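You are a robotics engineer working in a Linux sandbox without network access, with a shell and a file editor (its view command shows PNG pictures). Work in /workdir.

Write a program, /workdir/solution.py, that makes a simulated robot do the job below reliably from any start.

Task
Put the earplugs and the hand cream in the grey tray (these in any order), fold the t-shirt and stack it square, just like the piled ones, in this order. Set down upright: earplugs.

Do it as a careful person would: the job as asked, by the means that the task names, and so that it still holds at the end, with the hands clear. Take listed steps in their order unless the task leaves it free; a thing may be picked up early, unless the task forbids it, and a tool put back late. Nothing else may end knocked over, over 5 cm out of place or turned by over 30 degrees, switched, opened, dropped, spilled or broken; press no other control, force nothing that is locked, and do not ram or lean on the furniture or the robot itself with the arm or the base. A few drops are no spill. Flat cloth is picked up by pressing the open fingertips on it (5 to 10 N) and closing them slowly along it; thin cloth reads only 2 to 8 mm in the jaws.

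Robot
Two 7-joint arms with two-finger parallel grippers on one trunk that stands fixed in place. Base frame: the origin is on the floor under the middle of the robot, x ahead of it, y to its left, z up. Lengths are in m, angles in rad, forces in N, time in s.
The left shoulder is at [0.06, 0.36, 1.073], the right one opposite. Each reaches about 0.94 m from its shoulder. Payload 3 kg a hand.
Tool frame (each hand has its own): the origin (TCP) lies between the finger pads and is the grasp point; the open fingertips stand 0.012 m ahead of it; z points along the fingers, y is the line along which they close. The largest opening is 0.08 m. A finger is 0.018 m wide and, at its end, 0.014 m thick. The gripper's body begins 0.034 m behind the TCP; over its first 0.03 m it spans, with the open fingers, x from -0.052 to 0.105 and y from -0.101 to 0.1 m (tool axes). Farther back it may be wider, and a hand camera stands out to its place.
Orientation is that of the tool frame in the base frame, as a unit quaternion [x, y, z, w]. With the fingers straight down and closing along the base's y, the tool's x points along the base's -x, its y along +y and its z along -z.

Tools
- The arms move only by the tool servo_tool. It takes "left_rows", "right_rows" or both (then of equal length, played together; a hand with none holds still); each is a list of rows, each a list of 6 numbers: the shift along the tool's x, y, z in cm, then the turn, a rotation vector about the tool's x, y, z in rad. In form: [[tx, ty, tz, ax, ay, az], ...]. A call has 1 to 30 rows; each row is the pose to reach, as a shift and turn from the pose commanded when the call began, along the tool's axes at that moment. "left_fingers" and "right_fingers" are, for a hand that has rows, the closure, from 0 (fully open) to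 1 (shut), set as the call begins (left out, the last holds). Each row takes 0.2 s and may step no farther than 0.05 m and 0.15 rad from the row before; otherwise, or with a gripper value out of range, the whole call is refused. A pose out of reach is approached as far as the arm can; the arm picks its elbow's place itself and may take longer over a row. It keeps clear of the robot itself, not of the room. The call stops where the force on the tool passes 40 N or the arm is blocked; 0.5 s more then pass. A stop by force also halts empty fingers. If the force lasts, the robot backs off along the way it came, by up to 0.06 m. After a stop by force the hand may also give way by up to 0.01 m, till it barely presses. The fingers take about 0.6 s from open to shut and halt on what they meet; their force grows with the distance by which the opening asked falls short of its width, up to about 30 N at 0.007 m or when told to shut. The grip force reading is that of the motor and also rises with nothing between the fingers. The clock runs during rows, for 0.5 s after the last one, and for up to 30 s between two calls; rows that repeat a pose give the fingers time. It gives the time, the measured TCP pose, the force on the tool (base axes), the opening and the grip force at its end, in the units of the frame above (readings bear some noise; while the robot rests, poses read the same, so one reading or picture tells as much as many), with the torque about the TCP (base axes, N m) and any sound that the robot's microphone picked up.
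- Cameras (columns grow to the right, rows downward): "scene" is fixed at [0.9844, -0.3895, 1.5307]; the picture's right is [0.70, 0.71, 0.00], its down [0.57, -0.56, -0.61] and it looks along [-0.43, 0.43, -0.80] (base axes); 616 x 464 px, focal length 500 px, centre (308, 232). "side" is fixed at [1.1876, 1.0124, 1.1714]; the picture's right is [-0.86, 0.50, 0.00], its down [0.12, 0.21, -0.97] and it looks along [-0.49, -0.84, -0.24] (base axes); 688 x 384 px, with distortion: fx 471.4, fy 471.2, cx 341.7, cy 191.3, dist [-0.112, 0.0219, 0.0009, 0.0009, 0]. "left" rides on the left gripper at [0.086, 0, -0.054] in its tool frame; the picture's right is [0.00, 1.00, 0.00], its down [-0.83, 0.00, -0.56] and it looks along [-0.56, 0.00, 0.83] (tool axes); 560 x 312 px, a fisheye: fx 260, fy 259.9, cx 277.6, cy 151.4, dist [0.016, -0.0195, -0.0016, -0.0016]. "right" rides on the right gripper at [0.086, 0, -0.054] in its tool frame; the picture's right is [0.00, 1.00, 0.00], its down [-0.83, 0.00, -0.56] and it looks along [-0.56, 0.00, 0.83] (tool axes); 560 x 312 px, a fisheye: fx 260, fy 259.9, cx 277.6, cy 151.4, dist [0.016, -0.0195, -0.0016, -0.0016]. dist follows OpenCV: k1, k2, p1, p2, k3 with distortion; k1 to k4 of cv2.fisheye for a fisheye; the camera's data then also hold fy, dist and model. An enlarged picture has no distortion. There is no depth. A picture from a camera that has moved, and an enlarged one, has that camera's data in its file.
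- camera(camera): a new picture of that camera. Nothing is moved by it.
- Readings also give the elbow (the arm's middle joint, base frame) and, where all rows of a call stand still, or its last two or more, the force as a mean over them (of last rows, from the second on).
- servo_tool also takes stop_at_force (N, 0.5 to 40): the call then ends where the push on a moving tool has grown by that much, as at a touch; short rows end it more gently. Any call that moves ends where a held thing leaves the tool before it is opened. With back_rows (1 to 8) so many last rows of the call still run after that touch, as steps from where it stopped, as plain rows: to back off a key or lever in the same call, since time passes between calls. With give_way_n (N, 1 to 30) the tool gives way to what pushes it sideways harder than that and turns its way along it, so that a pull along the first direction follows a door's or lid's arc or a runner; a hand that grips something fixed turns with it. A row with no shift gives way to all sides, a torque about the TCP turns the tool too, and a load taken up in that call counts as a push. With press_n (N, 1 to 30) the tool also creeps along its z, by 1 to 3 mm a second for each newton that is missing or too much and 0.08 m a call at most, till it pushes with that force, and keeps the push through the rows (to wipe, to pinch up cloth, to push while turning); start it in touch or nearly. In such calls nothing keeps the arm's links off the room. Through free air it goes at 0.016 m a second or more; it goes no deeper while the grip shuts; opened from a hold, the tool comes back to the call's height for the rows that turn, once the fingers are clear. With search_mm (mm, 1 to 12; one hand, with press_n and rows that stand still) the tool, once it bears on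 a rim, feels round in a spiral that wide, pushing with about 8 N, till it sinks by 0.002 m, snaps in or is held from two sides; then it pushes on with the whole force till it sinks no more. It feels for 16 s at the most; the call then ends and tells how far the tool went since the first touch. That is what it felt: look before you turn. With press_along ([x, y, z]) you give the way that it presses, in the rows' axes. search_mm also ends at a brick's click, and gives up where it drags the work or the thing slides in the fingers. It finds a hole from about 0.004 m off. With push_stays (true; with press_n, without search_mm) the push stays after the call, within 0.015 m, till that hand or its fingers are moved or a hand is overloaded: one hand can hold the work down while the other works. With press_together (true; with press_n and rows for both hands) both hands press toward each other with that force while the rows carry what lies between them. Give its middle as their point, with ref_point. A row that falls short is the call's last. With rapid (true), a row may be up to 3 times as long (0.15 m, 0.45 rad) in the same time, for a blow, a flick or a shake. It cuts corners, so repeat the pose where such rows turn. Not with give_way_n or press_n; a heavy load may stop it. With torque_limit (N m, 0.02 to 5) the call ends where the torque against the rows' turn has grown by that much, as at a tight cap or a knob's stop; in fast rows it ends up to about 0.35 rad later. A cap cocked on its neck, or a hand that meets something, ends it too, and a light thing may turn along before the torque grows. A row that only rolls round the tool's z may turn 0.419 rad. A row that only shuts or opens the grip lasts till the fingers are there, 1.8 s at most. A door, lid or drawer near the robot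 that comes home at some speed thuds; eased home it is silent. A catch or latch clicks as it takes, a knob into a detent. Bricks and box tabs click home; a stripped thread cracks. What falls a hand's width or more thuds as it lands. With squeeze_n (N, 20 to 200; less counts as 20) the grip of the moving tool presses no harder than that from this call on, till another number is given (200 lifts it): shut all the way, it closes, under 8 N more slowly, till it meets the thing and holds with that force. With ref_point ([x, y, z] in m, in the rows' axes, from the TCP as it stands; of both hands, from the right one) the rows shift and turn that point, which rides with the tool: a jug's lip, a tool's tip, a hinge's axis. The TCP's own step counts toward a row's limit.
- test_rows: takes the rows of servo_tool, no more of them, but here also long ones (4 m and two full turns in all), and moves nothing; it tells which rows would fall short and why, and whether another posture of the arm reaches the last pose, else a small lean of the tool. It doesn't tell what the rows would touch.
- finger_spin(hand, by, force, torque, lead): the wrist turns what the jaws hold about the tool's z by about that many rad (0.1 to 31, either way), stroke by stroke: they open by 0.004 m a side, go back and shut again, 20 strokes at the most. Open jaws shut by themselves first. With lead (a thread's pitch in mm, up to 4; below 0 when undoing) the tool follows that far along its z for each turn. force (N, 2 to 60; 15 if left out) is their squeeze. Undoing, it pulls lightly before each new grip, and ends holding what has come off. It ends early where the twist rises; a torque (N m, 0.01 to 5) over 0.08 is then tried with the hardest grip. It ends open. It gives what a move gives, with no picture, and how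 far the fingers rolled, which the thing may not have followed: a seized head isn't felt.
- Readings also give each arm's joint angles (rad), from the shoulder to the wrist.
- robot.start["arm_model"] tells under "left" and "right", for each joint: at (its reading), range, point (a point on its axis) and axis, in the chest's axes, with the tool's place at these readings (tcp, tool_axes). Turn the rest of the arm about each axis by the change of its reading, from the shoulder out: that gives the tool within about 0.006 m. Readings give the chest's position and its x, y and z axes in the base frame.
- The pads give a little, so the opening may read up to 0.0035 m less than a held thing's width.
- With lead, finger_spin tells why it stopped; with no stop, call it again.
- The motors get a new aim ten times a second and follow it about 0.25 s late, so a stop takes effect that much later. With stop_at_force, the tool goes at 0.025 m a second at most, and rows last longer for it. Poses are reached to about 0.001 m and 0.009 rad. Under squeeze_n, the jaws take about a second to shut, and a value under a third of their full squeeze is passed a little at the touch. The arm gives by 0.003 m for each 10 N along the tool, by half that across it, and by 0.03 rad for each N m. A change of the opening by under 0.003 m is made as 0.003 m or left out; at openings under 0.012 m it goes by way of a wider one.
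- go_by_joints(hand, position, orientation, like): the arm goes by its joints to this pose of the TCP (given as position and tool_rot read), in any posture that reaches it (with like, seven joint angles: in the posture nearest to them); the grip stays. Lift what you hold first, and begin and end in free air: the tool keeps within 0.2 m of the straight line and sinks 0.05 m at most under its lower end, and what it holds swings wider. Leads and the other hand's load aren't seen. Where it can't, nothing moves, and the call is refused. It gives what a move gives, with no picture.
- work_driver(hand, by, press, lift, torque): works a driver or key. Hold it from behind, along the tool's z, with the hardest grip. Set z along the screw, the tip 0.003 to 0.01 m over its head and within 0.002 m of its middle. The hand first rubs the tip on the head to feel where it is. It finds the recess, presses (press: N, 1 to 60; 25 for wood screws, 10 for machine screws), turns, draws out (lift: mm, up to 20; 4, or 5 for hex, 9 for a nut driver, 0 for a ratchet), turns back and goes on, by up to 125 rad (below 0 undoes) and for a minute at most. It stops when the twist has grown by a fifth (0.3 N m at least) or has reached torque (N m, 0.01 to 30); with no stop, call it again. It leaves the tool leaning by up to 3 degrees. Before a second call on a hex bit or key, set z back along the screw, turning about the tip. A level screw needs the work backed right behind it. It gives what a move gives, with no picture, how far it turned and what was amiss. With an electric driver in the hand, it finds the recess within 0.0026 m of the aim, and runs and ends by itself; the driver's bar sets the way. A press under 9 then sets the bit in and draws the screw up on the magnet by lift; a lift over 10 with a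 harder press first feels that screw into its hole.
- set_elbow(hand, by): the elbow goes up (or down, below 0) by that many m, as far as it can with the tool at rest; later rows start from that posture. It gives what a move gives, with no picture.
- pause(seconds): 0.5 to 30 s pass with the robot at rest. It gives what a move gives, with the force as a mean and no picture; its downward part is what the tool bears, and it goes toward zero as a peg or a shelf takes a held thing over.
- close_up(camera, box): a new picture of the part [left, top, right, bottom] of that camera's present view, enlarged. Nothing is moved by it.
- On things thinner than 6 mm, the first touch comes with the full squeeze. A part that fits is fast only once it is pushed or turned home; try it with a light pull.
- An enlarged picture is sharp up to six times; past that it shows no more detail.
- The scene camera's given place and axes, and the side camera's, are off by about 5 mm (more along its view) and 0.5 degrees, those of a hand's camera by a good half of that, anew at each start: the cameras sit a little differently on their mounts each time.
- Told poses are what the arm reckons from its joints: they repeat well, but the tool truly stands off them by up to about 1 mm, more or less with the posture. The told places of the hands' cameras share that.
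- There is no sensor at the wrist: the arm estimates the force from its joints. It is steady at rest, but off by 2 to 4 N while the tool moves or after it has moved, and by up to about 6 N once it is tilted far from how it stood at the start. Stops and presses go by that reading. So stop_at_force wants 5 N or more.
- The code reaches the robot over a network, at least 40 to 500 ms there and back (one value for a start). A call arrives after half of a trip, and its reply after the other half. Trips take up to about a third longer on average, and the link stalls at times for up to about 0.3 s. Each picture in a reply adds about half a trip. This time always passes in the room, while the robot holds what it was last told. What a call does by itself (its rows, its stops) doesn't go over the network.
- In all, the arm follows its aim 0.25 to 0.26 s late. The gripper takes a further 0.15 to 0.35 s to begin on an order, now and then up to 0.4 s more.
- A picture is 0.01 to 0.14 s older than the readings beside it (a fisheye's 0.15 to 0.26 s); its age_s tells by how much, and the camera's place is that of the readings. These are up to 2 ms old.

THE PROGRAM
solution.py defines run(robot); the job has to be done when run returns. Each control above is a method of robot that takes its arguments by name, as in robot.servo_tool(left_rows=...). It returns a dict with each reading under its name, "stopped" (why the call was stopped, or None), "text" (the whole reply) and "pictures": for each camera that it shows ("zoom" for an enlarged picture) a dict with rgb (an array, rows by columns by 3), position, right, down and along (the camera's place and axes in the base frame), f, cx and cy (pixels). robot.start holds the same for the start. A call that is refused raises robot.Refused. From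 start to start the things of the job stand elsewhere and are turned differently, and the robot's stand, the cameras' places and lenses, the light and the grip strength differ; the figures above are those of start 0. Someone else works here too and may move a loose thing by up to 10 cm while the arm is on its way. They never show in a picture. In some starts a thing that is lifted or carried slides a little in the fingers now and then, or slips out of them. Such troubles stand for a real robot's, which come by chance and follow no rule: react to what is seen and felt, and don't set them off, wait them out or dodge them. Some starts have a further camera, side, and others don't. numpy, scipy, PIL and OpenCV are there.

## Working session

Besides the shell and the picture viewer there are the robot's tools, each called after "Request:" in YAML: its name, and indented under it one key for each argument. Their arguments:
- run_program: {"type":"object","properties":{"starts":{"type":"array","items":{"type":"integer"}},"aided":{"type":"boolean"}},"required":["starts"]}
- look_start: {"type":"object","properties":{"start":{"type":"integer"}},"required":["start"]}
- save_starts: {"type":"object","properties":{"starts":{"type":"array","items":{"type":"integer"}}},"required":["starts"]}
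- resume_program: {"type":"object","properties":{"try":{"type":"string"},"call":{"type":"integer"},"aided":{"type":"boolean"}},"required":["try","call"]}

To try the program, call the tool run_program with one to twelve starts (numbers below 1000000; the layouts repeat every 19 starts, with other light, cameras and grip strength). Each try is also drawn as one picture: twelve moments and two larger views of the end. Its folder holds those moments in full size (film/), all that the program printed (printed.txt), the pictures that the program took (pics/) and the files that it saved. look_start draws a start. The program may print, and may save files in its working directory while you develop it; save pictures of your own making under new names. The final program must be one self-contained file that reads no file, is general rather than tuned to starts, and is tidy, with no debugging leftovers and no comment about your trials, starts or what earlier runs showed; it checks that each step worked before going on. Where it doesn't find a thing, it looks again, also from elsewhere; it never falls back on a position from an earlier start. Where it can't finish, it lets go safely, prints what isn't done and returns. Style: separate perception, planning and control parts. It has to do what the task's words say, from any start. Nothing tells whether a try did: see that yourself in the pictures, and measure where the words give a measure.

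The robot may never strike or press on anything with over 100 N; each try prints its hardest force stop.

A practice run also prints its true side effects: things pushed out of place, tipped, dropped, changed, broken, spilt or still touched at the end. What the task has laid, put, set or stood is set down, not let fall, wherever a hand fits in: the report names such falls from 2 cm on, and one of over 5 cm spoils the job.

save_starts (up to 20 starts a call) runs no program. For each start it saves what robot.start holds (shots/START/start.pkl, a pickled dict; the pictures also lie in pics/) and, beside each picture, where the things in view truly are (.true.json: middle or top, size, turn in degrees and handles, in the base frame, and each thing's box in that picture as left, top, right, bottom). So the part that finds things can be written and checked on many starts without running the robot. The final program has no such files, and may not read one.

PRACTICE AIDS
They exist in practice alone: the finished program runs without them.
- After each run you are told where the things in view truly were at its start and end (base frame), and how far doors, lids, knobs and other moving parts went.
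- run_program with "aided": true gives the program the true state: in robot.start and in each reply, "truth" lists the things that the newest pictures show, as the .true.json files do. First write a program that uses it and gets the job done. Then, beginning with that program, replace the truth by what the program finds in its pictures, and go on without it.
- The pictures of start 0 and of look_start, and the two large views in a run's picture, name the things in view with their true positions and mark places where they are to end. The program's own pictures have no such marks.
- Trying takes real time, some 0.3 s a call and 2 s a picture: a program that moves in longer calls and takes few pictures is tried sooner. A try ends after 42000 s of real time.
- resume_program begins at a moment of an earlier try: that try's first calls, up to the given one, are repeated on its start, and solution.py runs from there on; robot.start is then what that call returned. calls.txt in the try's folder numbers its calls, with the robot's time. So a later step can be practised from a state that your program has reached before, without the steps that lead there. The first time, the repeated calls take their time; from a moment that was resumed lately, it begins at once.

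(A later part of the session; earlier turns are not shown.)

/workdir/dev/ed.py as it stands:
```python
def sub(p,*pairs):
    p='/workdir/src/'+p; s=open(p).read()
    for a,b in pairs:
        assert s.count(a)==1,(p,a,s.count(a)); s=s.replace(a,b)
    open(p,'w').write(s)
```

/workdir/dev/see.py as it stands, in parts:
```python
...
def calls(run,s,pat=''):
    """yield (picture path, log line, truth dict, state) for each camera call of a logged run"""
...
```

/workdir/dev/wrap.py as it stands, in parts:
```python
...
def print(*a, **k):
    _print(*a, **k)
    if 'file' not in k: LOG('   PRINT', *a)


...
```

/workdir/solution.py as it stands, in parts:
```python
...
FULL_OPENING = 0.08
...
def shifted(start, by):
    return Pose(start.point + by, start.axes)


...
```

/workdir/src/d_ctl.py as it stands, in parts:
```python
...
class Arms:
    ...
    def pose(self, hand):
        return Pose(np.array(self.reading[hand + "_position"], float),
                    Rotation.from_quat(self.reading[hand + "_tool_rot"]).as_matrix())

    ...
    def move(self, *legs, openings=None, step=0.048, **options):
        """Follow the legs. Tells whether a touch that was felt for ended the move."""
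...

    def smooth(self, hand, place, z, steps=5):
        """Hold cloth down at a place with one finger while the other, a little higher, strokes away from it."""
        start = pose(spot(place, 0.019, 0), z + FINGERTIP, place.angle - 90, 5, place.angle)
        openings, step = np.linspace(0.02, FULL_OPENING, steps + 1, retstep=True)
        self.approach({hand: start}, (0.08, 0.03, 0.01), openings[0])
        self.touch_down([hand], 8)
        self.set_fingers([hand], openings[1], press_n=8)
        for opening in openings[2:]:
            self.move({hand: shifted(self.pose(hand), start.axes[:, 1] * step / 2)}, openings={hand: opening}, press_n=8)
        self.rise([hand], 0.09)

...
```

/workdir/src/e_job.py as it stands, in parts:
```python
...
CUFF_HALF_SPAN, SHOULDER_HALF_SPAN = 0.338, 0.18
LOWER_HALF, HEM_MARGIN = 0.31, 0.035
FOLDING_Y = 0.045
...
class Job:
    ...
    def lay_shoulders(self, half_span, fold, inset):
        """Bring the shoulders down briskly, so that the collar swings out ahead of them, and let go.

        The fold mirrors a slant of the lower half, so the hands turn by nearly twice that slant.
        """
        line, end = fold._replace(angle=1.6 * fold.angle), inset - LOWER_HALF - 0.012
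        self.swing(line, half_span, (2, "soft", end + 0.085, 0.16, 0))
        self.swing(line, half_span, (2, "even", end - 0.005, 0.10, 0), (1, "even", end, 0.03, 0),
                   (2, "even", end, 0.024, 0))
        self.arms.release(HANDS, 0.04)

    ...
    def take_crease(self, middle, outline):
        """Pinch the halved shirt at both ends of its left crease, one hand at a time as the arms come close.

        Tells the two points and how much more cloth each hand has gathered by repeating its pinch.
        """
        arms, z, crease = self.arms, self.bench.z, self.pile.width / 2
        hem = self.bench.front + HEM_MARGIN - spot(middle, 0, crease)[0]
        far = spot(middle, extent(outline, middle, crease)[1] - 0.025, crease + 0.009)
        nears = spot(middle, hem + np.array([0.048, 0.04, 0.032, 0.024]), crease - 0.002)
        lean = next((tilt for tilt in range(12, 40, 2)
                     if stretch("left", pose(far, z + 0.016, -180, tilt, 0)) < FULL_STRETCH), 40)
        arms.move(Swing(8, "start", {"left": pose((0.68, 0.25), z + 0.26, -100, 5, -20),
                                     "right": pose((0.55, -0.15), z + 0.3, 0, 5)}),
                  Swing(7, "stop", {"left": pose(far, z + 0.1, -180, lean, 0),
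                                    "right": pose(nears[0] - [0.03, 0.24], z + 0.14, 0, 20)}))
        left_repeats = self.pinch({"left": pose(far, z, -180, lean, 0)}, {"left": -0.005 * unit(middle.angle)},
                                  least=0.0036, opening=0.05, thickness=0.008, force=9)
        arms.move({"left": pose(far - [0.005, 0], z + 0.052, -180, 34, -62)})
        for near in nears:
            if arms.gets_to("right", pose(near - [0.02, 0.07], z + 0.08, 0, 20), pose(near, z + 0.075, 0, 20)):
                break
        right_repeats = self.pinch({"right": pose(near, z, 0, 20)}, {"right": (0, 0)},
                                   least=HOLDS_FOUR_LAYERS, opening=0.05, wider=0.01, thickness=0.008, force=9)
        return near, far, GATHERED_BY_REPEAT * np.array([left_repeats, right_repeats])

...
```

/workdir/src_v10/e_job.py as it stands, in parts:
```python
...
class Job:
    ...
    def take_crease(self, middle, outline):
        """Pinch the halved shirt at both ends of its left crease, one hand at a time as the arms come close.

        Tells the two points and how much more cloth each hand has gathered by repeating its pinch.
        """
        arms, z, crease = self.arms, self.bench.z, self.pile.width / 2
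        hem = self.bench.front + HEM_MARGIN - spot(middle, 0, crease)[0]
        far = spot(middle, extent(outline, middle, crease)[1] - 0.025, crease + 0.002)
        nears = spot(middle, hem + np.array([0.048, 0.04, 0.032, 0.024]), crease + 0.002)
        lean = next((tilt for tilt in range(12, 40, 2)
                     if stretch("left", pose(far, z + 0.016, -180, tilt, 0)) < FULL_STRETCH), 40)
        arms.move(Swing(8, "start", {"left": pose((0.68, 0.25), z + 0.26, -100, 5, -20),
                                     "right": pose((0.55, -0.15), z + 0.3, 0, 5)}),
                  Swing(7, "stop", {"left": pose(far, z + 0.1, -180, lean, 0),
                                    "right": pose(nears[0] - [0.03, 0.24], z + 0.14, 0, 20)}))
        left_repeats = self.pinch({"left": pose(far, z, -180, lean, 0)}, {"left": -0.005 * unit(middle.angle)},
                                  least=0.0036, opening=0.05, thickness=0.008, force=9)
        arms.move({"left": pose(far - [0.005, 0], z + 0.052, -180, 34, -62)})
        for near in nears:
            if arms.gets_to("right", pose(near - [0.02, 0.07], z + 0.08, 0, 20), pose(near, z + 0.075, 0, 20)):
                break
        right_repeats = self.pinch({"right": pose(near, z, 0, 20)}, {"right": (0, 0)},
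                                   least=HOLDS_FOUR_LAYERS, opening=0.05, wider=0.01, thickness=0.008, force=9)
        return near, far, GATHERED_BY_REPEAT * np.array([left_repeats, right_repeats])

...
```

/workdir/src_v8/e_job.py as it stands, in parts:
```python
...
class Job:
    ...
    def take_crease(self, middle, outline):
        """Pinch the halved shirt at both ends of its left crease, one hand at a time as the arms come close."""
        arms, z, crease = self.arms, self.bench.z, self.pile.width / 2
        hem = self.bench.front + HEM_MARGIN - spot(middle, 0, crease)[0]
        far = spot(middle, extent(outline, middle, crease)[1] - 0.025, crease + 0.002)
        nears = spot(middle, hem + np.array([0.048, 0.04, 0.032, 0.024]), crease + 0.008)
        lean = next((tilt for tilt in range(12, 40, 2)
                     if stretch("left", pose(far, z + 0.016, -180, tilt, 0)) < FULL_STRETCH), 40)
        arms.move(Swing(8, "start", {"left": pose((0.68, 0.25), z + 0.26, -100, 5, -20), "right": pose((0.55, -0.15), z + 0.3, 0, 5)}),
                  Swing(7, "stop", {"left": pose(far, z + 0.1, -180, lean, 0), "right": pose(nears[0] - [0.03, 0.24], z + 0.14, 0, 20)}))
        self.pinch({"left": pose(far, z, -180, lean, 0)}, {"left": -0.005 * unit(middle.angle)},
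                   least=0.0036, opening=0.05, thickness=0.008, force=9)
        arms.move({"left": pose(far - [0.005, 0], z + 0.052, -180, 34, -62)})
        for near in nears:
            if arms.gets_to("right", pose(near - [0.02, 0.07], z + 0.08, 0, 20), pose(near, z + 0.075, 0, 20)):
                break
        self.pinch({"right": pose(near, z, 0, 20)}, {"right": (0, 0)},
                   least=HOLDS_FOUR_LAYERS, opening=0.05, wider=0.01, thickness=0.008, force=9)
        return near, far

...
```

```bash
cd /workdir && cp -r src src_v11 && python3 - <<'E'
exec(open('/workdir/dev/ed.py').read())
sub('e_job.py',("crease - 0.002)","crease + 0.002)"),("crease + 0.009)","crease + 0.008)"),("inset - LOWER_HALF - 0.012","inset - LOWER_HALF - 0.018"),("0.31, 0.035","0.31, 0.038"))
sub('d_ctl.py',("def smooth(self, hand, place, z, steps=5):","def smooth(self, hand, place, z):"),("np.linspace(0.02, FULL_OPENING, steps + 1, retstep=True)","np.linspace(0.02, FULL_OPENING, 6, retstep=True)"),
("""            self.move({hand: shifted(self.pose(hand), start.axes[:, 1] * step / 2)}, openings={hand: opening}, press_n=8)
""","""            target = shifted(self.pose(hand), start.axes[:, 1] * step / 2)
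            self.move({hand: target}, openings={hand: opening}, press_n=8)
"""))
E
./build.sh && awk 'length>120' solution.py; grep -n "note\|open(\|truth\|imwrite" solution.py; sed -n 1,93p solution.py
```

```text
1394 solution.py
"""Put two jars into a tray, then fold a t-shirt and stack it on a pile of folded ones.

The shirt is spread by its cuffs, turned over by its hem, folded in half by its shoulders, smoothed
over the table's edge and folded in thirds as it is laid on the pile. That takes both hands and a
clear table, so the tray is slid aside and the pile is slid within reach of both arms; both are put
back afterwards.

Lengths are in metres, in the base frame; angles on the table are in degrees from x towards y.
"""
from collections import namedtuple
from contextlib import contextmanager, suppress

import cv2
import numpy as np
from scipy.optimize import least_squares
from scipy.spatial.transform import Rotation

HANDS = ("left", "right")
SHOULDER = {"left": np.array([0.06, 0.36, 1.073]), "right": np.array([0.06, -0.36, 1.073])}
FINGERTIP = 0.012
FULL_OPENING = 0.08

Pose = namedtuple("Pose", "point axes")
Place = namedtuple("Place", "centre angle")
Bench = namedtuple("Bench", "z front left")
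Jar = namedtuple("Jar", "name colour bands radius height grip slot turn tilt plain")
Lie = namedtuple("Lie", "centre angle tip")
Box = namedtuple("Box", "place length width")
Outline = namedtuple("Outline", "map find_ends reaches tolerance notch")
Corner = namedtuple("Corner", "point turn inward index")
Swing = namedtuple("Swing", "rows pace poses")

# bands: heights between which the side is coloured; grip: height of the grasp;
# slot: preferred place along the tray; turn: the hand's yaw against the tray when setting down;
# tilt: how far to raise it from its side for it to stand; plain: coloured all over, with both ends alike.
JARS = (Jar("hand cream", "green", ((0.002, 0.030),), 0.026, 0.030,
            grip=0.022, slot=-0.015, turn=-90, tilt=52, plain=True),
        Jar("earplugs", "orange", ((0.005, 0.017), (0.026, 0.034), (0.039, 0.047)), 0.0225, 0.047,
            grip=0.037, slot=0.046, turn=0, tilt=66, plain=False))
TRAY_LENGTH, TRAY_WIDTH, TRAY_HEIGHT, TRAY_WALL = 0.167, 0.096, 0.025, 0.004
ROUGH_BENCH_HEIGHT = 0.74
ROUGH_PILE_HEIGHT = 0.035


class Trouble(Exception):
    """A step did not work."""


# ------------------------------------------------------------------------------------ geometry

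def unit(angle):
    angle = np.radians(angle)
    return np.stack([np.cos(angle), np.sin(angle)], -1)


def heading(vector):
    vector = np.asarray(vector)
    return np.degrees(np.arctan2(vector[..., 1], vector[..., 0]))


def wrap(angle, period=360):
    return (angle + period / 2) % period - period / 2


def cross(a, b):
    return a[..., 0] * b[..., 1] - a[..., 1] * b[..., 0]


def distance(a, b):
    return np.linalg.norm(np.subtract(a, b), axis=-1)


def lifted(xy, z):
    xy = np.asarray(xy, float)
    return np.concatenate([xy, np.full(xy.shape[:-1] + (1,), z)], -1)


def spot(place, along, across):
    """The point that lies so far along and to the left of a place."""
    along, across = np.asarray(along)[..., None], np.asarray(across)[..., None]
    return place.centre + along * unit(place.angle) + across * unit(place.angle + 90)


def local(place, points):
    """The inverse of spot: distances along and to the left."""
    offset = np.asarray(points) - place.centre
    return offset @ unit(place.angle), offset @ unit(place.angle + 90)


def rectangle(place, length, width):
    return spot(place, np.array([1, -1, -1, 1]) * length / 2, np.array([1, 1, -1, -1]) * width / 2)
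```

Request:
run_program:
  starts: [224,225,226,227,228,229,230,231,232,233,234,235]

```text
start 224: the program ran to its end; ended at 431 s after 197 calls; force stops 0; side effects: none; picture: runs/081_start224/film.png
truly, at the start (base frame, m): earplugs middle [0.6, 0.184, 0.763], turned -35.0 degrees; grey tray top [0.792, 0.315, 0.744], turned -79.0 degrees; hand cream middle [0.726, 0.168, 0.755], turned 162.0 degrees; work t-shirt middle [0.79, -0.191, 0.757], its own corners (two of the hem, then the upper outer ends) [[0.758, -0.338, 0.742], [0.78, -0.332, 0.741], [0.596, -0.131, 0.741], [0.687, -0.224, 0.746]], the middle of its top edge [0.854, 0.062, 0.746], 32% lying open; grey tray middle [0.792, 0.315, 0.752], turned -79.0 degrees
truly, at the end (base frame, m): earplugs middle [0.836, 0.321, 0.767], turned -37.0 degrees; grey tray top [0.796, 0.313, 0.744], turned -78.0 degrees; hand cream middle [0.777, 0.308, 0.759], turned 160.0 degrees; work t-shirt middle [0.771, -0.61, 0.79], its own corners (two of the hem, then the upper outer ends) [[0.916, -0.576, 0.781], [0.917, -0.62, 0.781], [0.784, -0.542, 0.789], [0.833, -0.664, 0.78]], the middle of its top edge [0.949, -0.591, 0.781], 27% lying open; grey tray middle [0.796, 0.313, 0.752], turned -78.0 degrees; folded work t-shirt middle [0.787, -0.602, 0.769], turned -84.0 degrees; folded work t-shirt middle [0.793, -0.604, 0.749], turned -88.0 degrees

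start 225: the program ran to its end; ended at 553 s after 220 calls; force stops 0; side effects: none; picture: runs/081_start225/film.png
truly, at the start (base frame, m): earplugs middle [0.603, 0.159, 0.763], turned -19.0 degrees; grey tray top [0.76, 0.27, 0.744], turned -86.0 degrees; hand cream middle [0.683, 0.085, 0.755], turned 10.0 degrees; work t-shirt middle [0.79, -0.241, 0.757], its own corners (two of the hem, then the upper outer ends) [[0.758, -0.388, 0.742], [0.78, -0.382, 0.741], [0.596, -0.181, 0.741], [0.687, -0.274, 0.746]], the middle of its top edge [0.854, 0.012, 0.746], 32% lying open; grey tray middle [0.76, 0.27, 0.752], turned -86.0 degrees
truly, at the end (base frame, m): earplugs middle [0.801, 0.267, 0.767], turned -16.0 degrees; grey tray top [0.76, 0.266, 0.744], turned -86.0 degrees; hand cream middle [0.74, 0.262, 0.759], turned 14.0 degrees; work t-shirt middle [0.793, -0.661, 0.792], its own corners (two of the hem, then the upper outer ends) [[0.909, -0.696, 0.781], [0.927, -0.724, 0.78], [0.834, -0.598, 0.793], [0.854, -0.728, 0.78]], the middle of its top edge [0.969, -0.687, 0.781], 27% lying open; grey tray middle [0.76, 0.266, 0.752], turned -86.0 degrees; folded work t-shirt middle [0.815, -0.667, 0.769], turned -98.0 degrees; folded work t-shirt middle [0.819, -0.678, 0.749], turned -101.0 degrees

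start 226: the program ran to its end; ended at 377 s after 193 calls; force stops 0; side effects: none; picture: runs/081_start226/film.png
truly, at the start (base frame, m): earplugs middle [0.635, 0.217, 0.763], turned -117.0 degrees; grey tray top [0.752, 0.375, 0.744], turned -68.0 degrees; hand cream middle [0.735, 0.216, 0.755], turned 11.0 degrees; work t-shirt middle [0.79, -0.141, 0.757], its own corners (two of the hem, then the upper outer ends) [[0.758, -0.288, 0.742], [0.78, -0.282, 0.741], [0.596, -0.081, 0.741], [0.687, -0.174, 0.746]], the middle of its top edge [0.854, 0.112, 0.746], 32% lying open; grey tray middle [0.752, 0.375, 0.752], turned -68.0 degrees
truly, at the end (base frame, m): earplugs middle [0.786, 0.386, 0.767], turned -111.0 degrees; grey tray top [0.749, 0.371, 0.744], turned -69.0 degrees; hand cream middle [0.728, 0.365, 0.759], turned 2.0 degrees; work t-shirt middle [0.777, -0.566, 0.792], its own corners (two of the hem, then the upper outer ends) [[0.932, -0.568, 0.781], [0.904, -0.602, 0.791], [0.821, -0.528, 0.796], [0.824, -0.625, 0.785]], the middle of its top edge [0.954, -0.581, 0.781], 27% lying open; grey tray middle [0.749, 0.371, 0.752], turned -69.0 degrees; folded work t-shirt middle [0.79, -0.563, 0.769], turned -95.0 degrees; folded work t-shirt middle [0.795, -0.577, 0.749], turned -98.0 degrees

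start 227: the program ran to its end; ended at 405 s after 209 calls; force stops 1, the hardest at 40 N; side effects: none; picture: runs/081_start227/film.png
truly, at the start (base frame, m): earplugs middle [0.61, 0.075, 0.763], turned -83.0 degrees; grey tray top [0.771, 0.18, 0.744], turned -99.0 degrees; hand cream middle [0.618, -0.027, 0.755], turned 0.0 degrees; work t-shirt middle [0.79, -0.291, 0.757], its own corners (two of the hem, then the upper outer ends) [[0.758, -0.438, 0.742], [0.78, -0.432, 0.741], [0.596, -0.231, 0.741], [0.687, -0.324, 0.746]], the middle of its top edge [0.854, -0.038, 0.746], 32% lying open; grey tray middle [0.771, 0.18, 0.752], turned -99.0 degrees
truly, at the end (base frame, m): earplugs middle [0.804, 0.169, 0.767], turned -78.0 degrees; grey tray top [0.767, 0.176, 0.744], turned -99.0 degrees; hand cream middle [0.745, 0.18, 0.759], turned 5.0 degrees; work t-shirt middle [0.751, -0.718, 0.791], its own corners (two of the hem, then the upper outer ends) [[0.896, -0.723, 0.781], [0.891, -0.749, 0.781], [0.788, -0.655, 0.789], [0.792, -0.783, 0.78]], the middle of its top edge [0.93, -0.727, 0.781], 27% lying open; grey tray middle [0.767, 0.176, 0.752], turned -99.0 degrees; folded work t-shirt middle [0.764, -0.714, 0.769], turned -94.0 degrees; folded work t-shirt middle [0.772, -0.728, 0.749], turned -97.0 degrees
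An attempt to move the earplugs failed: it is no longer where it was.

start 228: the program ran to its end; ended at 459 s after 213 calls; force stops 0; side effects: none; picture: runs/081_start228/film.png
truly, at the start (base frame, m): earplugs middle [0.654, -0.022, 0.763], turned -98.0 degrees; grey tray top [0.703, 0.239, 0.744], turned -80.0 degrees; hand cream middle [0.748, 0.084, 0.755], turned -23.0 degrees; work t-shirt middle [0.79, -0.241, 0.757], its own corners (two of the hem, then the upper outer ends) [[0.758, -0.388, 0.742], [0.78, -0.382, 0.741], [0.596, -0.181, 0.741], [0.687, -0.274, 0.746]], the middle of its top edge [0.854, 0.012, 0.746], 32% lying open; grey tray middle [0.703, 0.239, 0.752], turned -80.0 degrees
truly, at the end (base frame, m): earplugs middle [0.748, 0.234, 0.767], turned -43.0 degrees; grey tray top [0.703, 0.235, 0.744], turned -80.0 degrees; hand cream middle [0.686, 0.233, 0.759], turned -28.0 degrees; work t-shirt middle [0.753, -0.661, 0.791], its own corners (two of the hem, then the upper outer ends) [[0.875, -0.629, 0.781], [0.908, -0.687, 0.781], [0.784, -0.607, 0.796], [0.806, -0.711, 0.78]], the middle of its top edge [0.932, -0.642, 0.781], 28% lying open; grey tray middle [0.703, 0.235, 0.752], turned -80.0 degrees; folded work t-shirt middle [0.773, -0.654, 0.769], turned -85.0 degrees; folded work t-shirt middle [0.78, -0.656, 0.749], turned -89.0 degrees

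start 229: the program ran to its end; ended at 428 s after 210 calls; force stops 0; side effects: none; picture: runs/081_start229/film.png
truly, at the start (base frame, m): earplugs middle [0.695, 0.133, 0.763], turned 73.0 degrees; grey tray top [0.749, 0.291, 0.744], turned -111.0 degrees; hand cream middle [0.826, 0.143, 0.755], turned -92.0 degrees; work t-shirt middle [0.79, -0.191, 0.757], its own corners (two of the hem, then the upper outer ends) [[0.758, -0.338, 0.742], [0.78, -0.332, 0.741], [0.596, -0.131, 0.741], [0.687, -0.224, 0.746]], the middle of its top edge [0.854, 0.062, 0.746], 32% lying open; grey tray middle [0.749, 0.291, 0.752], turned -111.0 degrees
truly, at the end (base frame, m): earplugs middle [0.79, 0.272, 0.767], turned 63.0 degrees; grey tray top [0.747, 0.285, 0.744], turned -111.0 degrees; hand cream middle [0.728, 0.284, 0.759], turned -130.0 degrees; work t-shirt middle [0.83, -0.582, 0.79], its own corners (two of the hem, then the upper outer ends) [[0.952, -0.583, 0.781], [0.973, -0.611, 0.781], [0.884, -0.518, 0.789], [0.865, -0.632, 0.786]], the middle of its top edge [1.015, -0.581, 0.781], 28% lying open; grey tray middle [0.747, 0.285, 0.752], turned -111.0 degrees; folded work t-shirt middle [0.845, -0.584, 0.769], turned -91.0 degrees

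start 230: the program ran to its end; ended at 450 s after 222 calls; force stops 0; side effects: none; picture: runs/081_start230/film.png
truly, at the start (base frame, m): earplugs middle [0.732, 0.127, 0.763], turned -65.0 degrees; grey tray top [0.722, 0.231, 0.744], turned -95.0 degrees; hand cream middle [0.617, -0.008, 0.755], turned -104.0 degrees; work t-shirt middle [0.79, -0.241, 0.757], its own corners (two of the hem, then the upper outer ends) [[0.758, -0.388, 0.742], [0.78, -0.382, 0.741], [0.596, -0.181, 0.741], [0.687, -0.274, 0.746]], the middle of its top edge [0.854, 0.012, 0.746], 32% lying open; grey tray middle [0.722, 0.231, 0.752], turned -95.0 degrees
truly, at the end (base frame, m): earplugs middle [0.755, 0.225, 0.767], turned -112.0 degrees; grey tray top [0.718, 0.229, 0.744], turned -96.0 degrees; hand cream middle [0.696, 0.231, 0.759], turned -125.0 degrees; work t-shirt middle [0.781, -0.669, 0.792], its own corners (two of the hem, then the upper outer ends) [[0.897, -0.672, 0.781], [0.918, -0.7, 0.781], [0.822, -0.604, 0.789], [0.846, -0.721, 0.78]], the middle of its top edge [0.955, -0.66, 0.781], 27% lying open; grey tray middle [0.718, 0.229, 0.752], turned -96.0 degrees; folded work t-shirt middle [0.795, -0.667, 0.769], turned -83.0 degrees; folded work t-shirt middle [0.801, -0.668, 0.749], turned -86.0 degrees
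An attempt to move the earplugs failed: it is no longer where it was.

start 231: the program ran to its end; ended at 460 s after 223 calls; force stops 0; side effects: none; picture: runs/081_start231/film.png
truly, at the start (base frame, m): earplugs middle [0.603, -0.047, 0.763], turned -114.0 degrees; grey tray top [0.799, 0.187, 0.744], turned -117.0 degrees; hand cream middle [0.71, 0.01, 0.755], turned 18.0 degrees; work t-shirt middle [0.79, -0.291, 0.757], its own corners (two of the hem, then the upper outer ends) [[0.758, -0.438, 0.742], [0.78, -0.432, 0.741], [0.596, -0.231, 0.741], [0.687, -0.324, 0.746]], the middle of its top edge [0.854, -0.038, 0.746], 32% lying open; grey tray middle [0.799, 0.187, 0.752], turned -117.0 degrees
truly, at the end (base frame, m): earplugs middle [0.826, 0.157, 0.767], turned -110.0 degrees; grey tray top [0.792, 0.18, 0.744], turned -117.0 degrees; hand cream middle [0.769, 0.185, 0.759], turned -23.0 degrees; work t-shirt middle [0.796, -0.709, 0.791], its own corners (two of the hem, then the upper outer ends) [[0.912, -0.717, 0.781], [0.953, -0.735, 0.781], [0.831, -0.638, 0.789], [0.844, -0.768, 0.78]], the middle of its top edge [0.979, -0.694, 0.781], 27% lying open; grey tray middle [0.792, 0.18, 0.752], turned -117.0 degrees; folded work t-shirt middle [0.826, -0.709, 0.769], turned -84.0 degrees

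start 232: the program ran to its end; ended at 465 s after 216 calls; force stops 0; side effects: none; picture: runs/081_start232/film.png
truly, at the start (base frame, m): earplugs middle [0.665, 0.151, 0.763], turned -108.0 degrees; grey tray top [0.677, 0.341, 0.744], turned -81.0 degrees; hand cream middle [0.786, 0.206, 0.755], turned -165.0 degrees; work t-shirt middle [0.79, -0.141, 0.757], its own corners (two of the hem, then the upper outer ends) [[0.758, -0.288, 0.742], [0.78, -0.282, 0.741], [0.596, -0.081, 0.741], [0.687, -0.174, 0.746]], the middle of its top edge [0.854, 0.112, 0.746], 32% lying open; grey tray middle [0.677, 0.341, 0.752], turned -81.0 degrees
truly, at the end (base frame, m): earplugs middle [0.718, 0.342, 0.767], turned -99.0 degrees; grey tray top [0.675, 0.337, 0.744], turned -81.0 degrees; hand cream middle [0.656, 0.334, 0.759], turned -171.0 degrees; work t-shirt middle [0.808, -0.587, 0.791], its own corners (two of the hem, then the upper outer ends) [[0.911, -0.59, 0.781], [0.964, -0.644, 0.781], [0.852, -0.524, 0.789], [0.863, -0.644, 0.78]], the middle of its top edge [0.995, -0.578, 0.781], 29% lying open; grey tray middle [0.675, 0.337, 0.752], turned -81.0 degrees; folded work t-shirt middle [0.826, -0.588, 0.769], turned -89.0 degrees; folded work t-shirt middle [0.833, -0.596, 0.749], turned -92.0 degrees

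start 233: the program ran to its end; ended at 389 s after 199 calls; force stops 0; side effects: none; picture: runs/081_start233/film.png
truly, at the start (base frame, m): earplugs middle [0.615, 0.191, 0.763], turned -97.0 degrees; grey tray top [0.741, 0.364, 0.744], turned -64.0 degrees; hand cream middle [0.7, 0.216, 0.755], turned -97.0 degrees; work t-shirt middle [0.79, -0.141, 0.757], its own corners (two of the hem, then the upper outer ends) [[0.758, -0.288, 0.742], [0.78, -0.282, 0.741], [0.596, -0.081, 0.741], [0.687, -0.174, 0.746]], the middle of its top edge [0.854, 0.112, 0.746], 32% lying open; grey tray middle [0.741, 0.364, 0.752], turned -64.0 degrees
truly, at the end (base frame, m): earplugs middle [0.778, 0.376, 0.767], turned -100.0 degrees; grey tray top [0.742, 0.359, 0.744], turned -64.0 degrees; hand cream middle [0.722, 0.349, 0.759], turned -130.0 degrees; work t-shirt middle [0.779, -0.577, 0.79], its own corners (two of the hem, then the upper outer ends) [[0.934, -0.586, 0.781], [0.91, -0.633, 0.78], [0.834, -0.522, 0.789], [0.812, -0.65, 0.78]], the middle of its top edge [0.955, -0.611, 0.781], 28% lying open; grey tray middle [0.742, 0.359, 0.752], turned -64.0 degrees; folded work t-shirt middle [0.803, -0.584, 0.769], turned -104.0 degrees; folded work t-shirt middle [0.805, -0.587, 0.749], turned -106.0 degrees

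start 234: the program ran to its end; ended at 393 s after 201 calls; force stops 0; side effects: none; picture: runs/081_start234/film.png
truly, at the start (base frame, m): earplugs middle [0.629, -0.076, 0.763], turned 23.0 degrees; grey tray top [0.709, 0.187, 0.744], turned -104.0 degrees; hand cream middle [0.687, 0.001, 0.755], turned 177.0 degrees; work t-shirt middle [0.79, -0.291, 0.757], its own corners (two of the hem, then the upper outer ends) [[0.758, -0.438, 0.742], [0.78, -0.432, 0.741], [0.596, -0.231, 0.741], [0.687, -0.324, 0.746]], the middle of its top edge [0.854, -0.038, 0.746], 32% lying open; grey tray middle [0.709, 0.187, 0.752], turned -104.0 degrees
truly, at the end (base frame, m): earplugs middle [0.736, 0.17, 0.767], turned 24.0 degrees; grey tray top [0.701, 0.187, 0.744], turned -104.0 degrees; hand cream middle [0.684, 0.192, 0.759], turned 148.0 degrees; work t-shirt middle [0.788, -0.719, 0.79], its own corners (two of the hem, then the upper outer ends) [[0.939, -0.692, 0.781], [0.925, -0.742, 0.781], [0.826, -0.661, 0.789], [0.836, -0.777, 0.78]], the middle of its top edge [0.967, -0.72, 0.781], 29% lying open; grey tray middle [0.701, 0.187, 0.752], turned -104.0 degrees; folded work t-shirt middle [0.808, -0.718, 0.769], turned -92.0 degrees; folded work t-shirt middle [0.814, -0.728, 0.749], turned -94.0 degrees

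start 235: the program ran to its end; ended at 423 s after 196 calls; force stops 0; side effects: none; picture: runs/081_start235/film.png
truly, at the start (base frame, m): earplugs middle [0.607, 0.073, 0.763], turned 159.0 degrees; grey tray top [0.708, 0.238, 0.744], turned -92.0 degrees; hand cream middle [0.619, -0.01, 0.755], turned -116.0 degrees; work t-shirt middle [0.79, -0.241, 0.757], its own corners (two of the hem, then the upper outer ends) [[0.758, -0.388, 0.742], [0.78, -0.382, 0.741], [0.596, -0.181, 0.741], [0.687, -0.274, 0.746]], the middle of its top edge [0.854, 0.012, 0.746], 32% lying open; grey tray middle [0.708, 0.238, 0.752], turned -92.0 degrees
truly, at the end (base frame, m): earplugs middle [0.75, 0.232, 0.767], turned 155.0 degrees; grey tray top [0.708, 0.234, 0.744], turned -92.0 degrees; hand cream middle [0.689, 0.231, 0.759], turned -133.0 degrees; work t-shirt middle [0.776, -0.664, 0.791], its own corners (two of the hem, then the upper outer ends) [[0.918, -0.638, 0.781], [0.92, -0.668, 0.781], [0.805, -0.61, 0.791], [0.833, -0.717, 0.785]], the middle of its top edge [0.951, -0.631, 0.781], 27% lying open; grey tray middle [0.708, 0.234, 0.752], turned -92.0 degrees; folded work t-shirt middle [0.801, -0.661, 0.769], turned -80.0 degrees; folded work t-shirt middle [0.806, -0.659, 0.749], turned -83.0 degrees
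```

```bash
cd /workdir && cp -r src src_v12 && cp solution.py solution_v12.py && cat dev/fin.py && python3 dev/fin.py 081 "224:0.787,-0.602,-84,0.949,-0.591 225:0.815,-0.667,-98,0.969,-0.687 226:0.79,-0.563,-95,0.954,-0.581 227:0.764,-0.714,-94,0.93,-0.727 228:0.773,-0.654,-85,0.932,-0.642 229:0.845,-0.584,-91,1.015,-0.581 230:0.795,-0.667,-83,0.955,-0.66 231:0.826,-0.709,-84,0.979,-0.694 232:0.826,-0.588,-89,0.995,-0.578 233:0.803,-0.584,-104,0.955,-0.611 234:0.808,-0.718,-92,0.967,-0.72 235:0.801,-0.661,-80,0.951,-0.631"; grep -n -i "stop" runs/081_start227/calls.txt | grep -v stop_at | head; cat runs/081_start227/printed.txt
```

```text
#!/usr/bin/env python3
# fin.py RUN "start:px,py,yaw,nx,ny ..." : last picture in the pile's true frame (collar up), with measures
exec(open('/workdir/dev/see.py').read())
res=float(os.environ.get('R',0.0011)); C=int(os.environ.get('C',4)); ims=[]; z=float(os.environ.get('Z',0.795))
for item in sys.argv[2].split():
    s,v=item.split(':'); x,y,yaw,nx,ny=eval(v); pl=Place(np.array([x,y]),yaw+90)
    p=P(sorted(glob.glob(f'/workdir/runs/{sys.argv[1]}_start{s}/pics/*_right.png'))[-1][:-4])
    a=np.arange(0.235,-0.235,-res); b=np.arange(0.2,-0.2,-res); pts=spot(pl,a[:,None]+0*b,b[None]+0*a[:,None]); ch=[]
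    for c in range(3): p.maps['c']=p.maps['rgb'][...,c]; ch.append(np.nan_to_num(p.sample('c',lifted(pts,z))))
    im=np.stack(ch[::-1],-1).clip(0,255); im=np.ascontiguousarray((255*(im/255)**0.85).astype(np.uint8))
    px=lambda u,v:(int(round((0.2-v)/res)),int(round((0.235-u)/res)))
    cv2.rectangle(im,px(0.1735+.025,0.1305+.025),px(-0.1735-.025,-0.1305-.025),(0,200,255),1)
    cv2.rectangle(im,px(0.1735,0.1305),px(-0.1735,-0.1305),(0,120,255),1)
    cv2.line(im,px(0.235,0),px(0.15,0),(0,0,255),1)
    n=local(pl,[nx,ny]); cv2.circle(im,px(*n),3,(0,255,0),1)
    print(s,'neck along %.1f across %+.1f'%(100*n[0],100*n[1]))
    for col,t in(((0,0,0),3),((0,255,255),1)): cv2.putText(im,s,(4,14),0,0.45,col,t)
    ims.append(im)
ims+=[0*ims[0]]*(-len(ims)%C)
cv2.imwrite('/workdir/v/o.png',np.vstack([np.hstack(ims[k:k+C]) for k in range(0,len(ims),C)]))
224 neck along 16.2 across -0.6
225 neck along 15.5 across +0.2
226 neck along 16.5 across -0.4
227 neck along 16.7 across -0.1
228 neck along 15.9 across -0.2
229 neck along 17.0 across +0.6
230 neck along 16.0 across -1.3
231 neck along 15.4 across -0.1
232 neck along 16.9 across +0.7
233 neck along 15.4 across +1.1
234 neck along 15.9 across +0.4
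235 neck along 15.3 across +0.3
An attempt to move the earplugs failed: it is no longer where it was.
```

View /workdir/v/o.png

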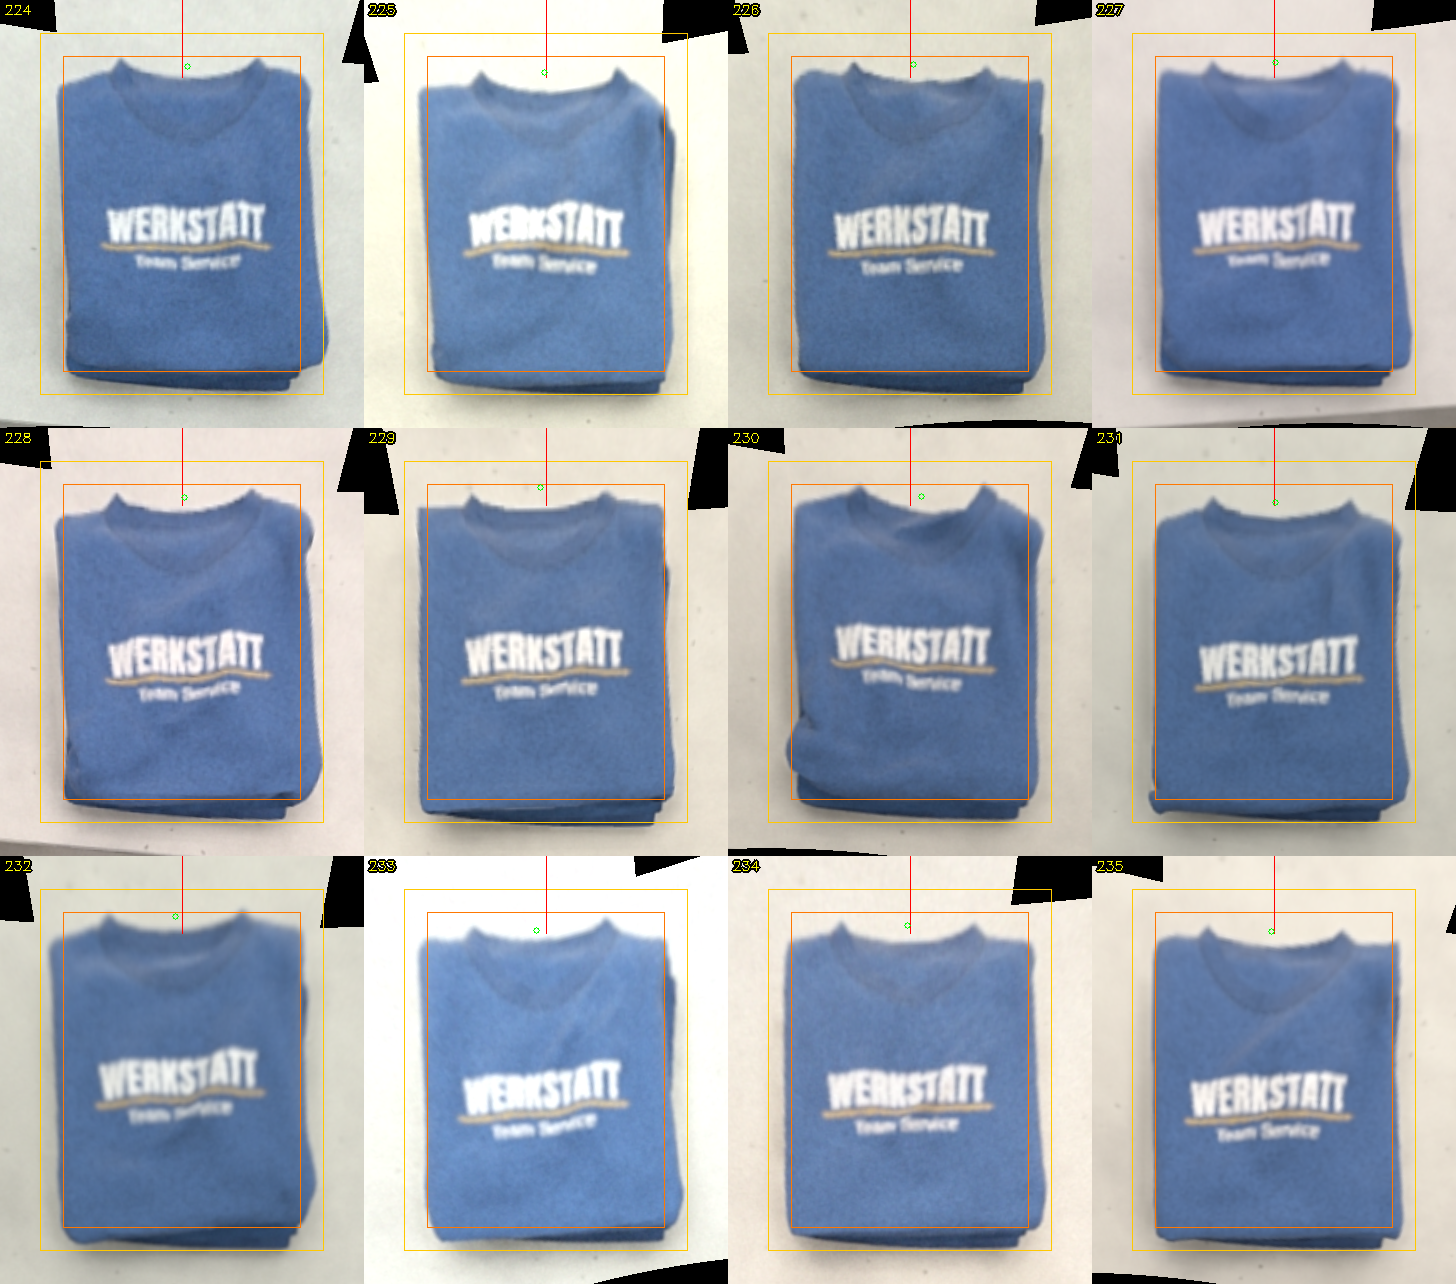

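```bash
cd /workdir && ls runs/081_start227; head -c 1500 runs/081_start227/calls.txt; wc runs/081_start227/calls.txt
```

```text
calls.txt
film
film.png
pics
printed.txt
solution.py
1 2.5 s servo_tool
2 2.6 s camera
3 2.7 s camera
4 3.8 s servo_tool
5 3.9 s camera
6 4.0 s camera
7 6.4 s servo_tool
8 10.0 s servo_tool
9 12.7 s servo_tool
10 13.8 s servo_tool
11 15.0 s servo_tool
12 16.7 s servo_tool
13 16.7 s camera
14 18.9 s servo_tool
15 19.0 s camera
16 22.3 s servo_tool
17 22.3 s camera
18 23.6 s servo_tool
19 23.7 s camera
20 24.7 s servo_tool
21 24.8 s camera
22 25.6 s servo_tool
23 27.8 s servo_tool
24 29.4 s servo_tool
25 33.4 s servo_tool
26 35.7 s servo_tool
27 36.7 s servo_tool
28 37.9 s servo_tool
29 41.0 s servo_tool
30 41.1 s camera
31 42.9 s servo_tool
32 43.0 s camera
33 44.0 s servo_tool
34 44.1 s camera
35 44.9 s servo_tool
36 45.7 s servo_tool
37 46.6 s servo_tool
38 48.2 s servo_tool
39 48.2 s camera
40 50.2 s servo_tool
41 50.3 s camera
42 51.4 s servo_tool
43 51.4 s camera
44 52.4 s servo_tool
45 54.3 s servo_tool
46 56.0 s servo_tool
47 59.2 s servo_tool
48 62.0 s servo_tool
49 63.0 s servo_tool
50 64.1 s servo_tool
51 66.8 s servo_tool
52 66.9 s camera
53 68.7 s servo_tool
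54 68.7 s camera
55 71.2 s servo_tool
56 73.3 s servo_tool
57 74.5 s servo_tool
58 81.0 s servo_tool
59 87.6 s servo_tool
60 94.2 s servo_tool
61 100.7 s servo_tool
62 102.5 s servo_tool
63 103.6 s servo_tool
64 104.8 s servo_tool
65 106.5 s servo_tool
66 106.6 s camera
67 107.7 s servo_tool
68 107.7 s camera
69 110.9 s servo_tool
70 110.9 s camera
71 112.9 s servo_tool
72 113.0 s camera
73 115.7 s servo_tool
74 117.8 s servo_tool
75 118.9 s servo_tool
76 121.5 s 209  836 4480 runs/081_start227/calls.txt
```

View /workdir/runs/081_start227/film.png

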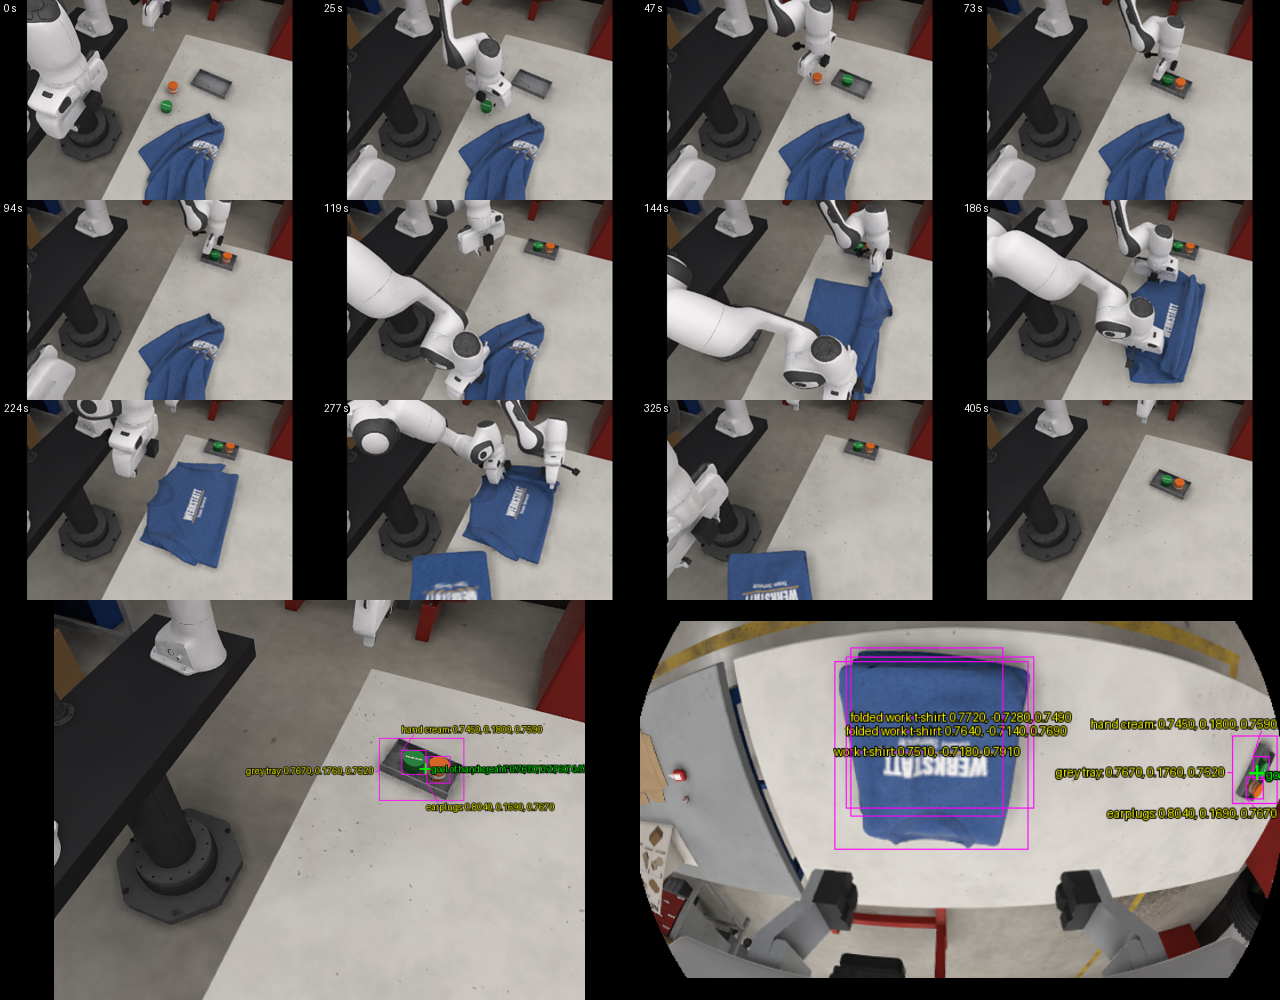

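```bash
cd /workdir && ls runs/081_start224/film runs/081_start224/pics | head -120; python3 - <<'E'
import numpy as np
for s in (227,234):
    L=[l.split() for l in open(f'/workdir/runs/081_start{s}/calls.txt')]
    t=np.array([float(l[1]) for l in L]); d=np.diff(np.r_[0,t])
    print(s,' '.join(f"{l[0]}:{'C' if l[3]=='camera' else '%.1f'%x}" for l,x in zip(L,d)))
E
```

```text
runs/081_start224/film:
00_0s.png
01_26s.png
02_44s.png
03_72s.png
04_92s.png
05_116s.png
06_141s.png
07_183s.png
08_219s.png
09_279s.png
10_331s.png
11_431s.png

runs/081_start224/pics:
000_left.json
000_left.png
000_right.json
000_right.png
000_scene.json
000_scene.png
000_side.json
000_side.png
002_left.json
002_left.png
003_right.json
003_right.png
005_left.json
005_left.png
006_left.json
006_left.png
015_right.json
015_right.png
018_left.json
018_left.png
020_left.json
020_left.png
023_left.json
023_left.png
025_left.json
025_left.png
037_left.json
037_left.png
039_left.json
039_left.png
041_left.json
041_left.png
053_left.json
053_left.png
055_left.json
055_left.png
070_left.json
070_left.png
073_left.json
073_left.png
075_right.json
075_right.png
078_right.json
078_right.png
098_left.json
098_left.png
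099_right.json
099_right.png
114_left.json
114_left.png
115_right.json
115_right.png
125_left.json
125_left.png
126_right.json
126_right.png
138_left.json
138_left.png
140_right.json
140_right.png
143_right.json
143_right.png
151_right.json
151_right.png
159_right.json
159_right.png
205_right.json
205_right.png
208_left.json
208_left.png
219_left.json
219_left.png
221_left.json
221_left.png
223_right.json
223_right.png
230_right.json
230_right.png
235_right.json
235_right.png
227 1:2.5 2:C 3:C 4:1.1 5:C 6:C 7:2.4 8:3.6 9:2.7 10:1.1 11:1.2 12:1.7 13:C 14:2.2 15:C 16:3.3 17:C 18:1.3 19:C 20:1.0 21:C 22:0.8 23:2.2 24:1.6 25:4.0 26:2.3 27:1.0 28:1.2 29:3.1 30:C 31:1.8 32:C 33:1.0 34:C 35:0.8 36:0.8 37:0.9 38:1.6 39:C 40:2.0 41:C 42:1.1 43:C 44:1.0 45:1.9 46:1.7 47:3.2 48:2.8 49:1.0 50:1.1 51:2.7 52:C 53:1.8 54:C 55:2.5 56:2.1 57:1.2 58:6.5 59:6.6 60:6.6 61:6.5 62:1.8 63:1.1 64:1.2 65:1.7 66:C 67:1.1 68:C 69:3.2 70:C 71:2.0 72:C 73:2.7 74:2.1 75:1.1 76:2.6 77:1.5 78:3.5 79:1.2 80:5.5 81:4.4 82:6.3 83:2.1 84:1.1 85:3.1 86:2.7 87:C 88:C 89:4.6 90:1.1 91:5.6 92:1.1 93:3.4 94:6.7 95:0.9 96:1.4 97:1.0 98:3.1 99:C 100:C 101:3.7 102:1.1 103:2.4 104:1.3 105:3.3 106:5.0 107:3.0 108:C 109:C 110:1.0 111:1.6 112:1.1 113:1.0 114:3.4 115:1.2 116:1.2 117:1.1 118:6.2 119:1.1 120:2.9 121:C 122:C 123:3.9 124:2.5 125:C 126:2.8 127:1.1 128:1.3 129:1.2 130:5.0 131:0.9 132:2.0 133:C 134:2.5 135:1.1 136:1.2 137:1.2 138:1.1 139:1.0 140:2.0 141:C 142:4.3 143:1.4 144:1.1 145:1.2 146:3.0 147:1.4 148:1.9 149:1.4 150:1.2 151:5.5 152:5.0 153:3.2 154:2.9 155:3.0 156:1.2 157:0.9 158:2.4 159:2.5 160:1.2 161:1.1 162:1.2 163:1.2 164:1.1 165:1.3 166:1.2 167:1.3 168:1.2 169:1.2 170:1.7 171:1.2 172:1.1 173:1.3 174:1.2 175:1.3 176:1.2 177:1.3 178:1.2 179:1.1 180:2.0 181:C 182:2.3 183:C 184:3.1 185:2.2 186:1.1 187:6.6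 188:6.6 189:6.5 190:6.6 191:1.1 192:1.2 193:1.1 194:1.8 195:C 196:0.9 197:C 198:1.0 199:C 200:3.2 201:17.6 202:1.5 203:2.1 204:C 205:4.1 206:4.5 207:1.5 208:3.0 209:C
234 1:1.8 2:C 3:C 4:1.0 5:C 6:C 7:2.4 8:3.6 9:2.6 10:1.2 11:1.1 12:1.0 13:C 14:2.2 15:C 16:3.2 17:C 18:1.4 19:C 20:1.0 21:C 22:0.9 23:1.9 24:2.2 25:3.0 26:2.3 27:1.0 28:1.1 29:3.2 30:C 31:2.3 32:C 33:1.1 34:C 35:0.8 36:2.2 37:2.1 38:3.8 39:2.7 40:1.0 41:1.1 42:1.8 43:C 44:1.1 45:C 46:2.4 47:2.2 48:1.7 49:6.6 50:6.5 51:6.6 52:6.3 53:1.2 54:1.9 55:2.5 56:C 57:1.0 58:C 59:2.3 60:C 61:1.4 62:C 63:2.7 64:2.0 65:1.1 66:1.2 67:2.5 68:1.5 69:3.5 70:1.2 71:1.1 72:4.4 73:5.7 74:1.3 75:1.1 76:2.6 77:1.9 78:C 79:C 80:3.7 81:1.1 82:5.6 83:1.1 84:3.5 85:6.6 86:0.7 87:1.4 88:1.1 89:3.1 90:C 91:C 92:3.7 93:1.1 94:5.6 95:1.1 96:3.4 97:4.9 98:3.0 99:C 100:C 101:1.0 102:1.5 103:1.2 104:0.9 105:3.4 106:1.1 107:1.1 108:6.0 109:0.9 110:2.9 111:C 112:C 113:3.8 114:2.4 115:C 116:2.4 117:1.1 118:1.2 119:1.1 120:5.4 121:1.1 122:1.9 123:C 124:2.4 125:1.1 126:1.2 127:1.1 128:1.2 129:1.1 130:1.0 131:1.9 132:C 133:3.5 134:2.1 135:1.2 136:5.5 137:1.9 138:1.7 139:1.4 140:1.1 141:5.6 142:4.9 143:3.1 144:3.0 145:3.1 146:1.3 147:1.1 148:2.5 149:2.5 150:1.2 151:1.1 152:1.2 153:1.1 154:1.2 155:0.9 156:1.2 157:1.3 158:1.2 159:1.3 160:0.9 161:1.8 162:1.1 163:1.1 164:1.2 165:1.1 166:1.0 167:1.2 168:1.3 169:1.2 170:1.3 171:0.9 172:2.2 173:C 174:2.4 175:C 176:3.1 177:2.2 178:1.7 179:6.6 180:6.5 181:6.6 182:5.5 183:1.2 184:1.1 185:1.7 186:C 187:1.1 188:C 189:1.1 190:C 191:3.3 192:20.2 193:1.5 194:2.0 195:1.5 196:C 197:3.8 198:3.2 199:1.4 200:2.9 201:C
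```

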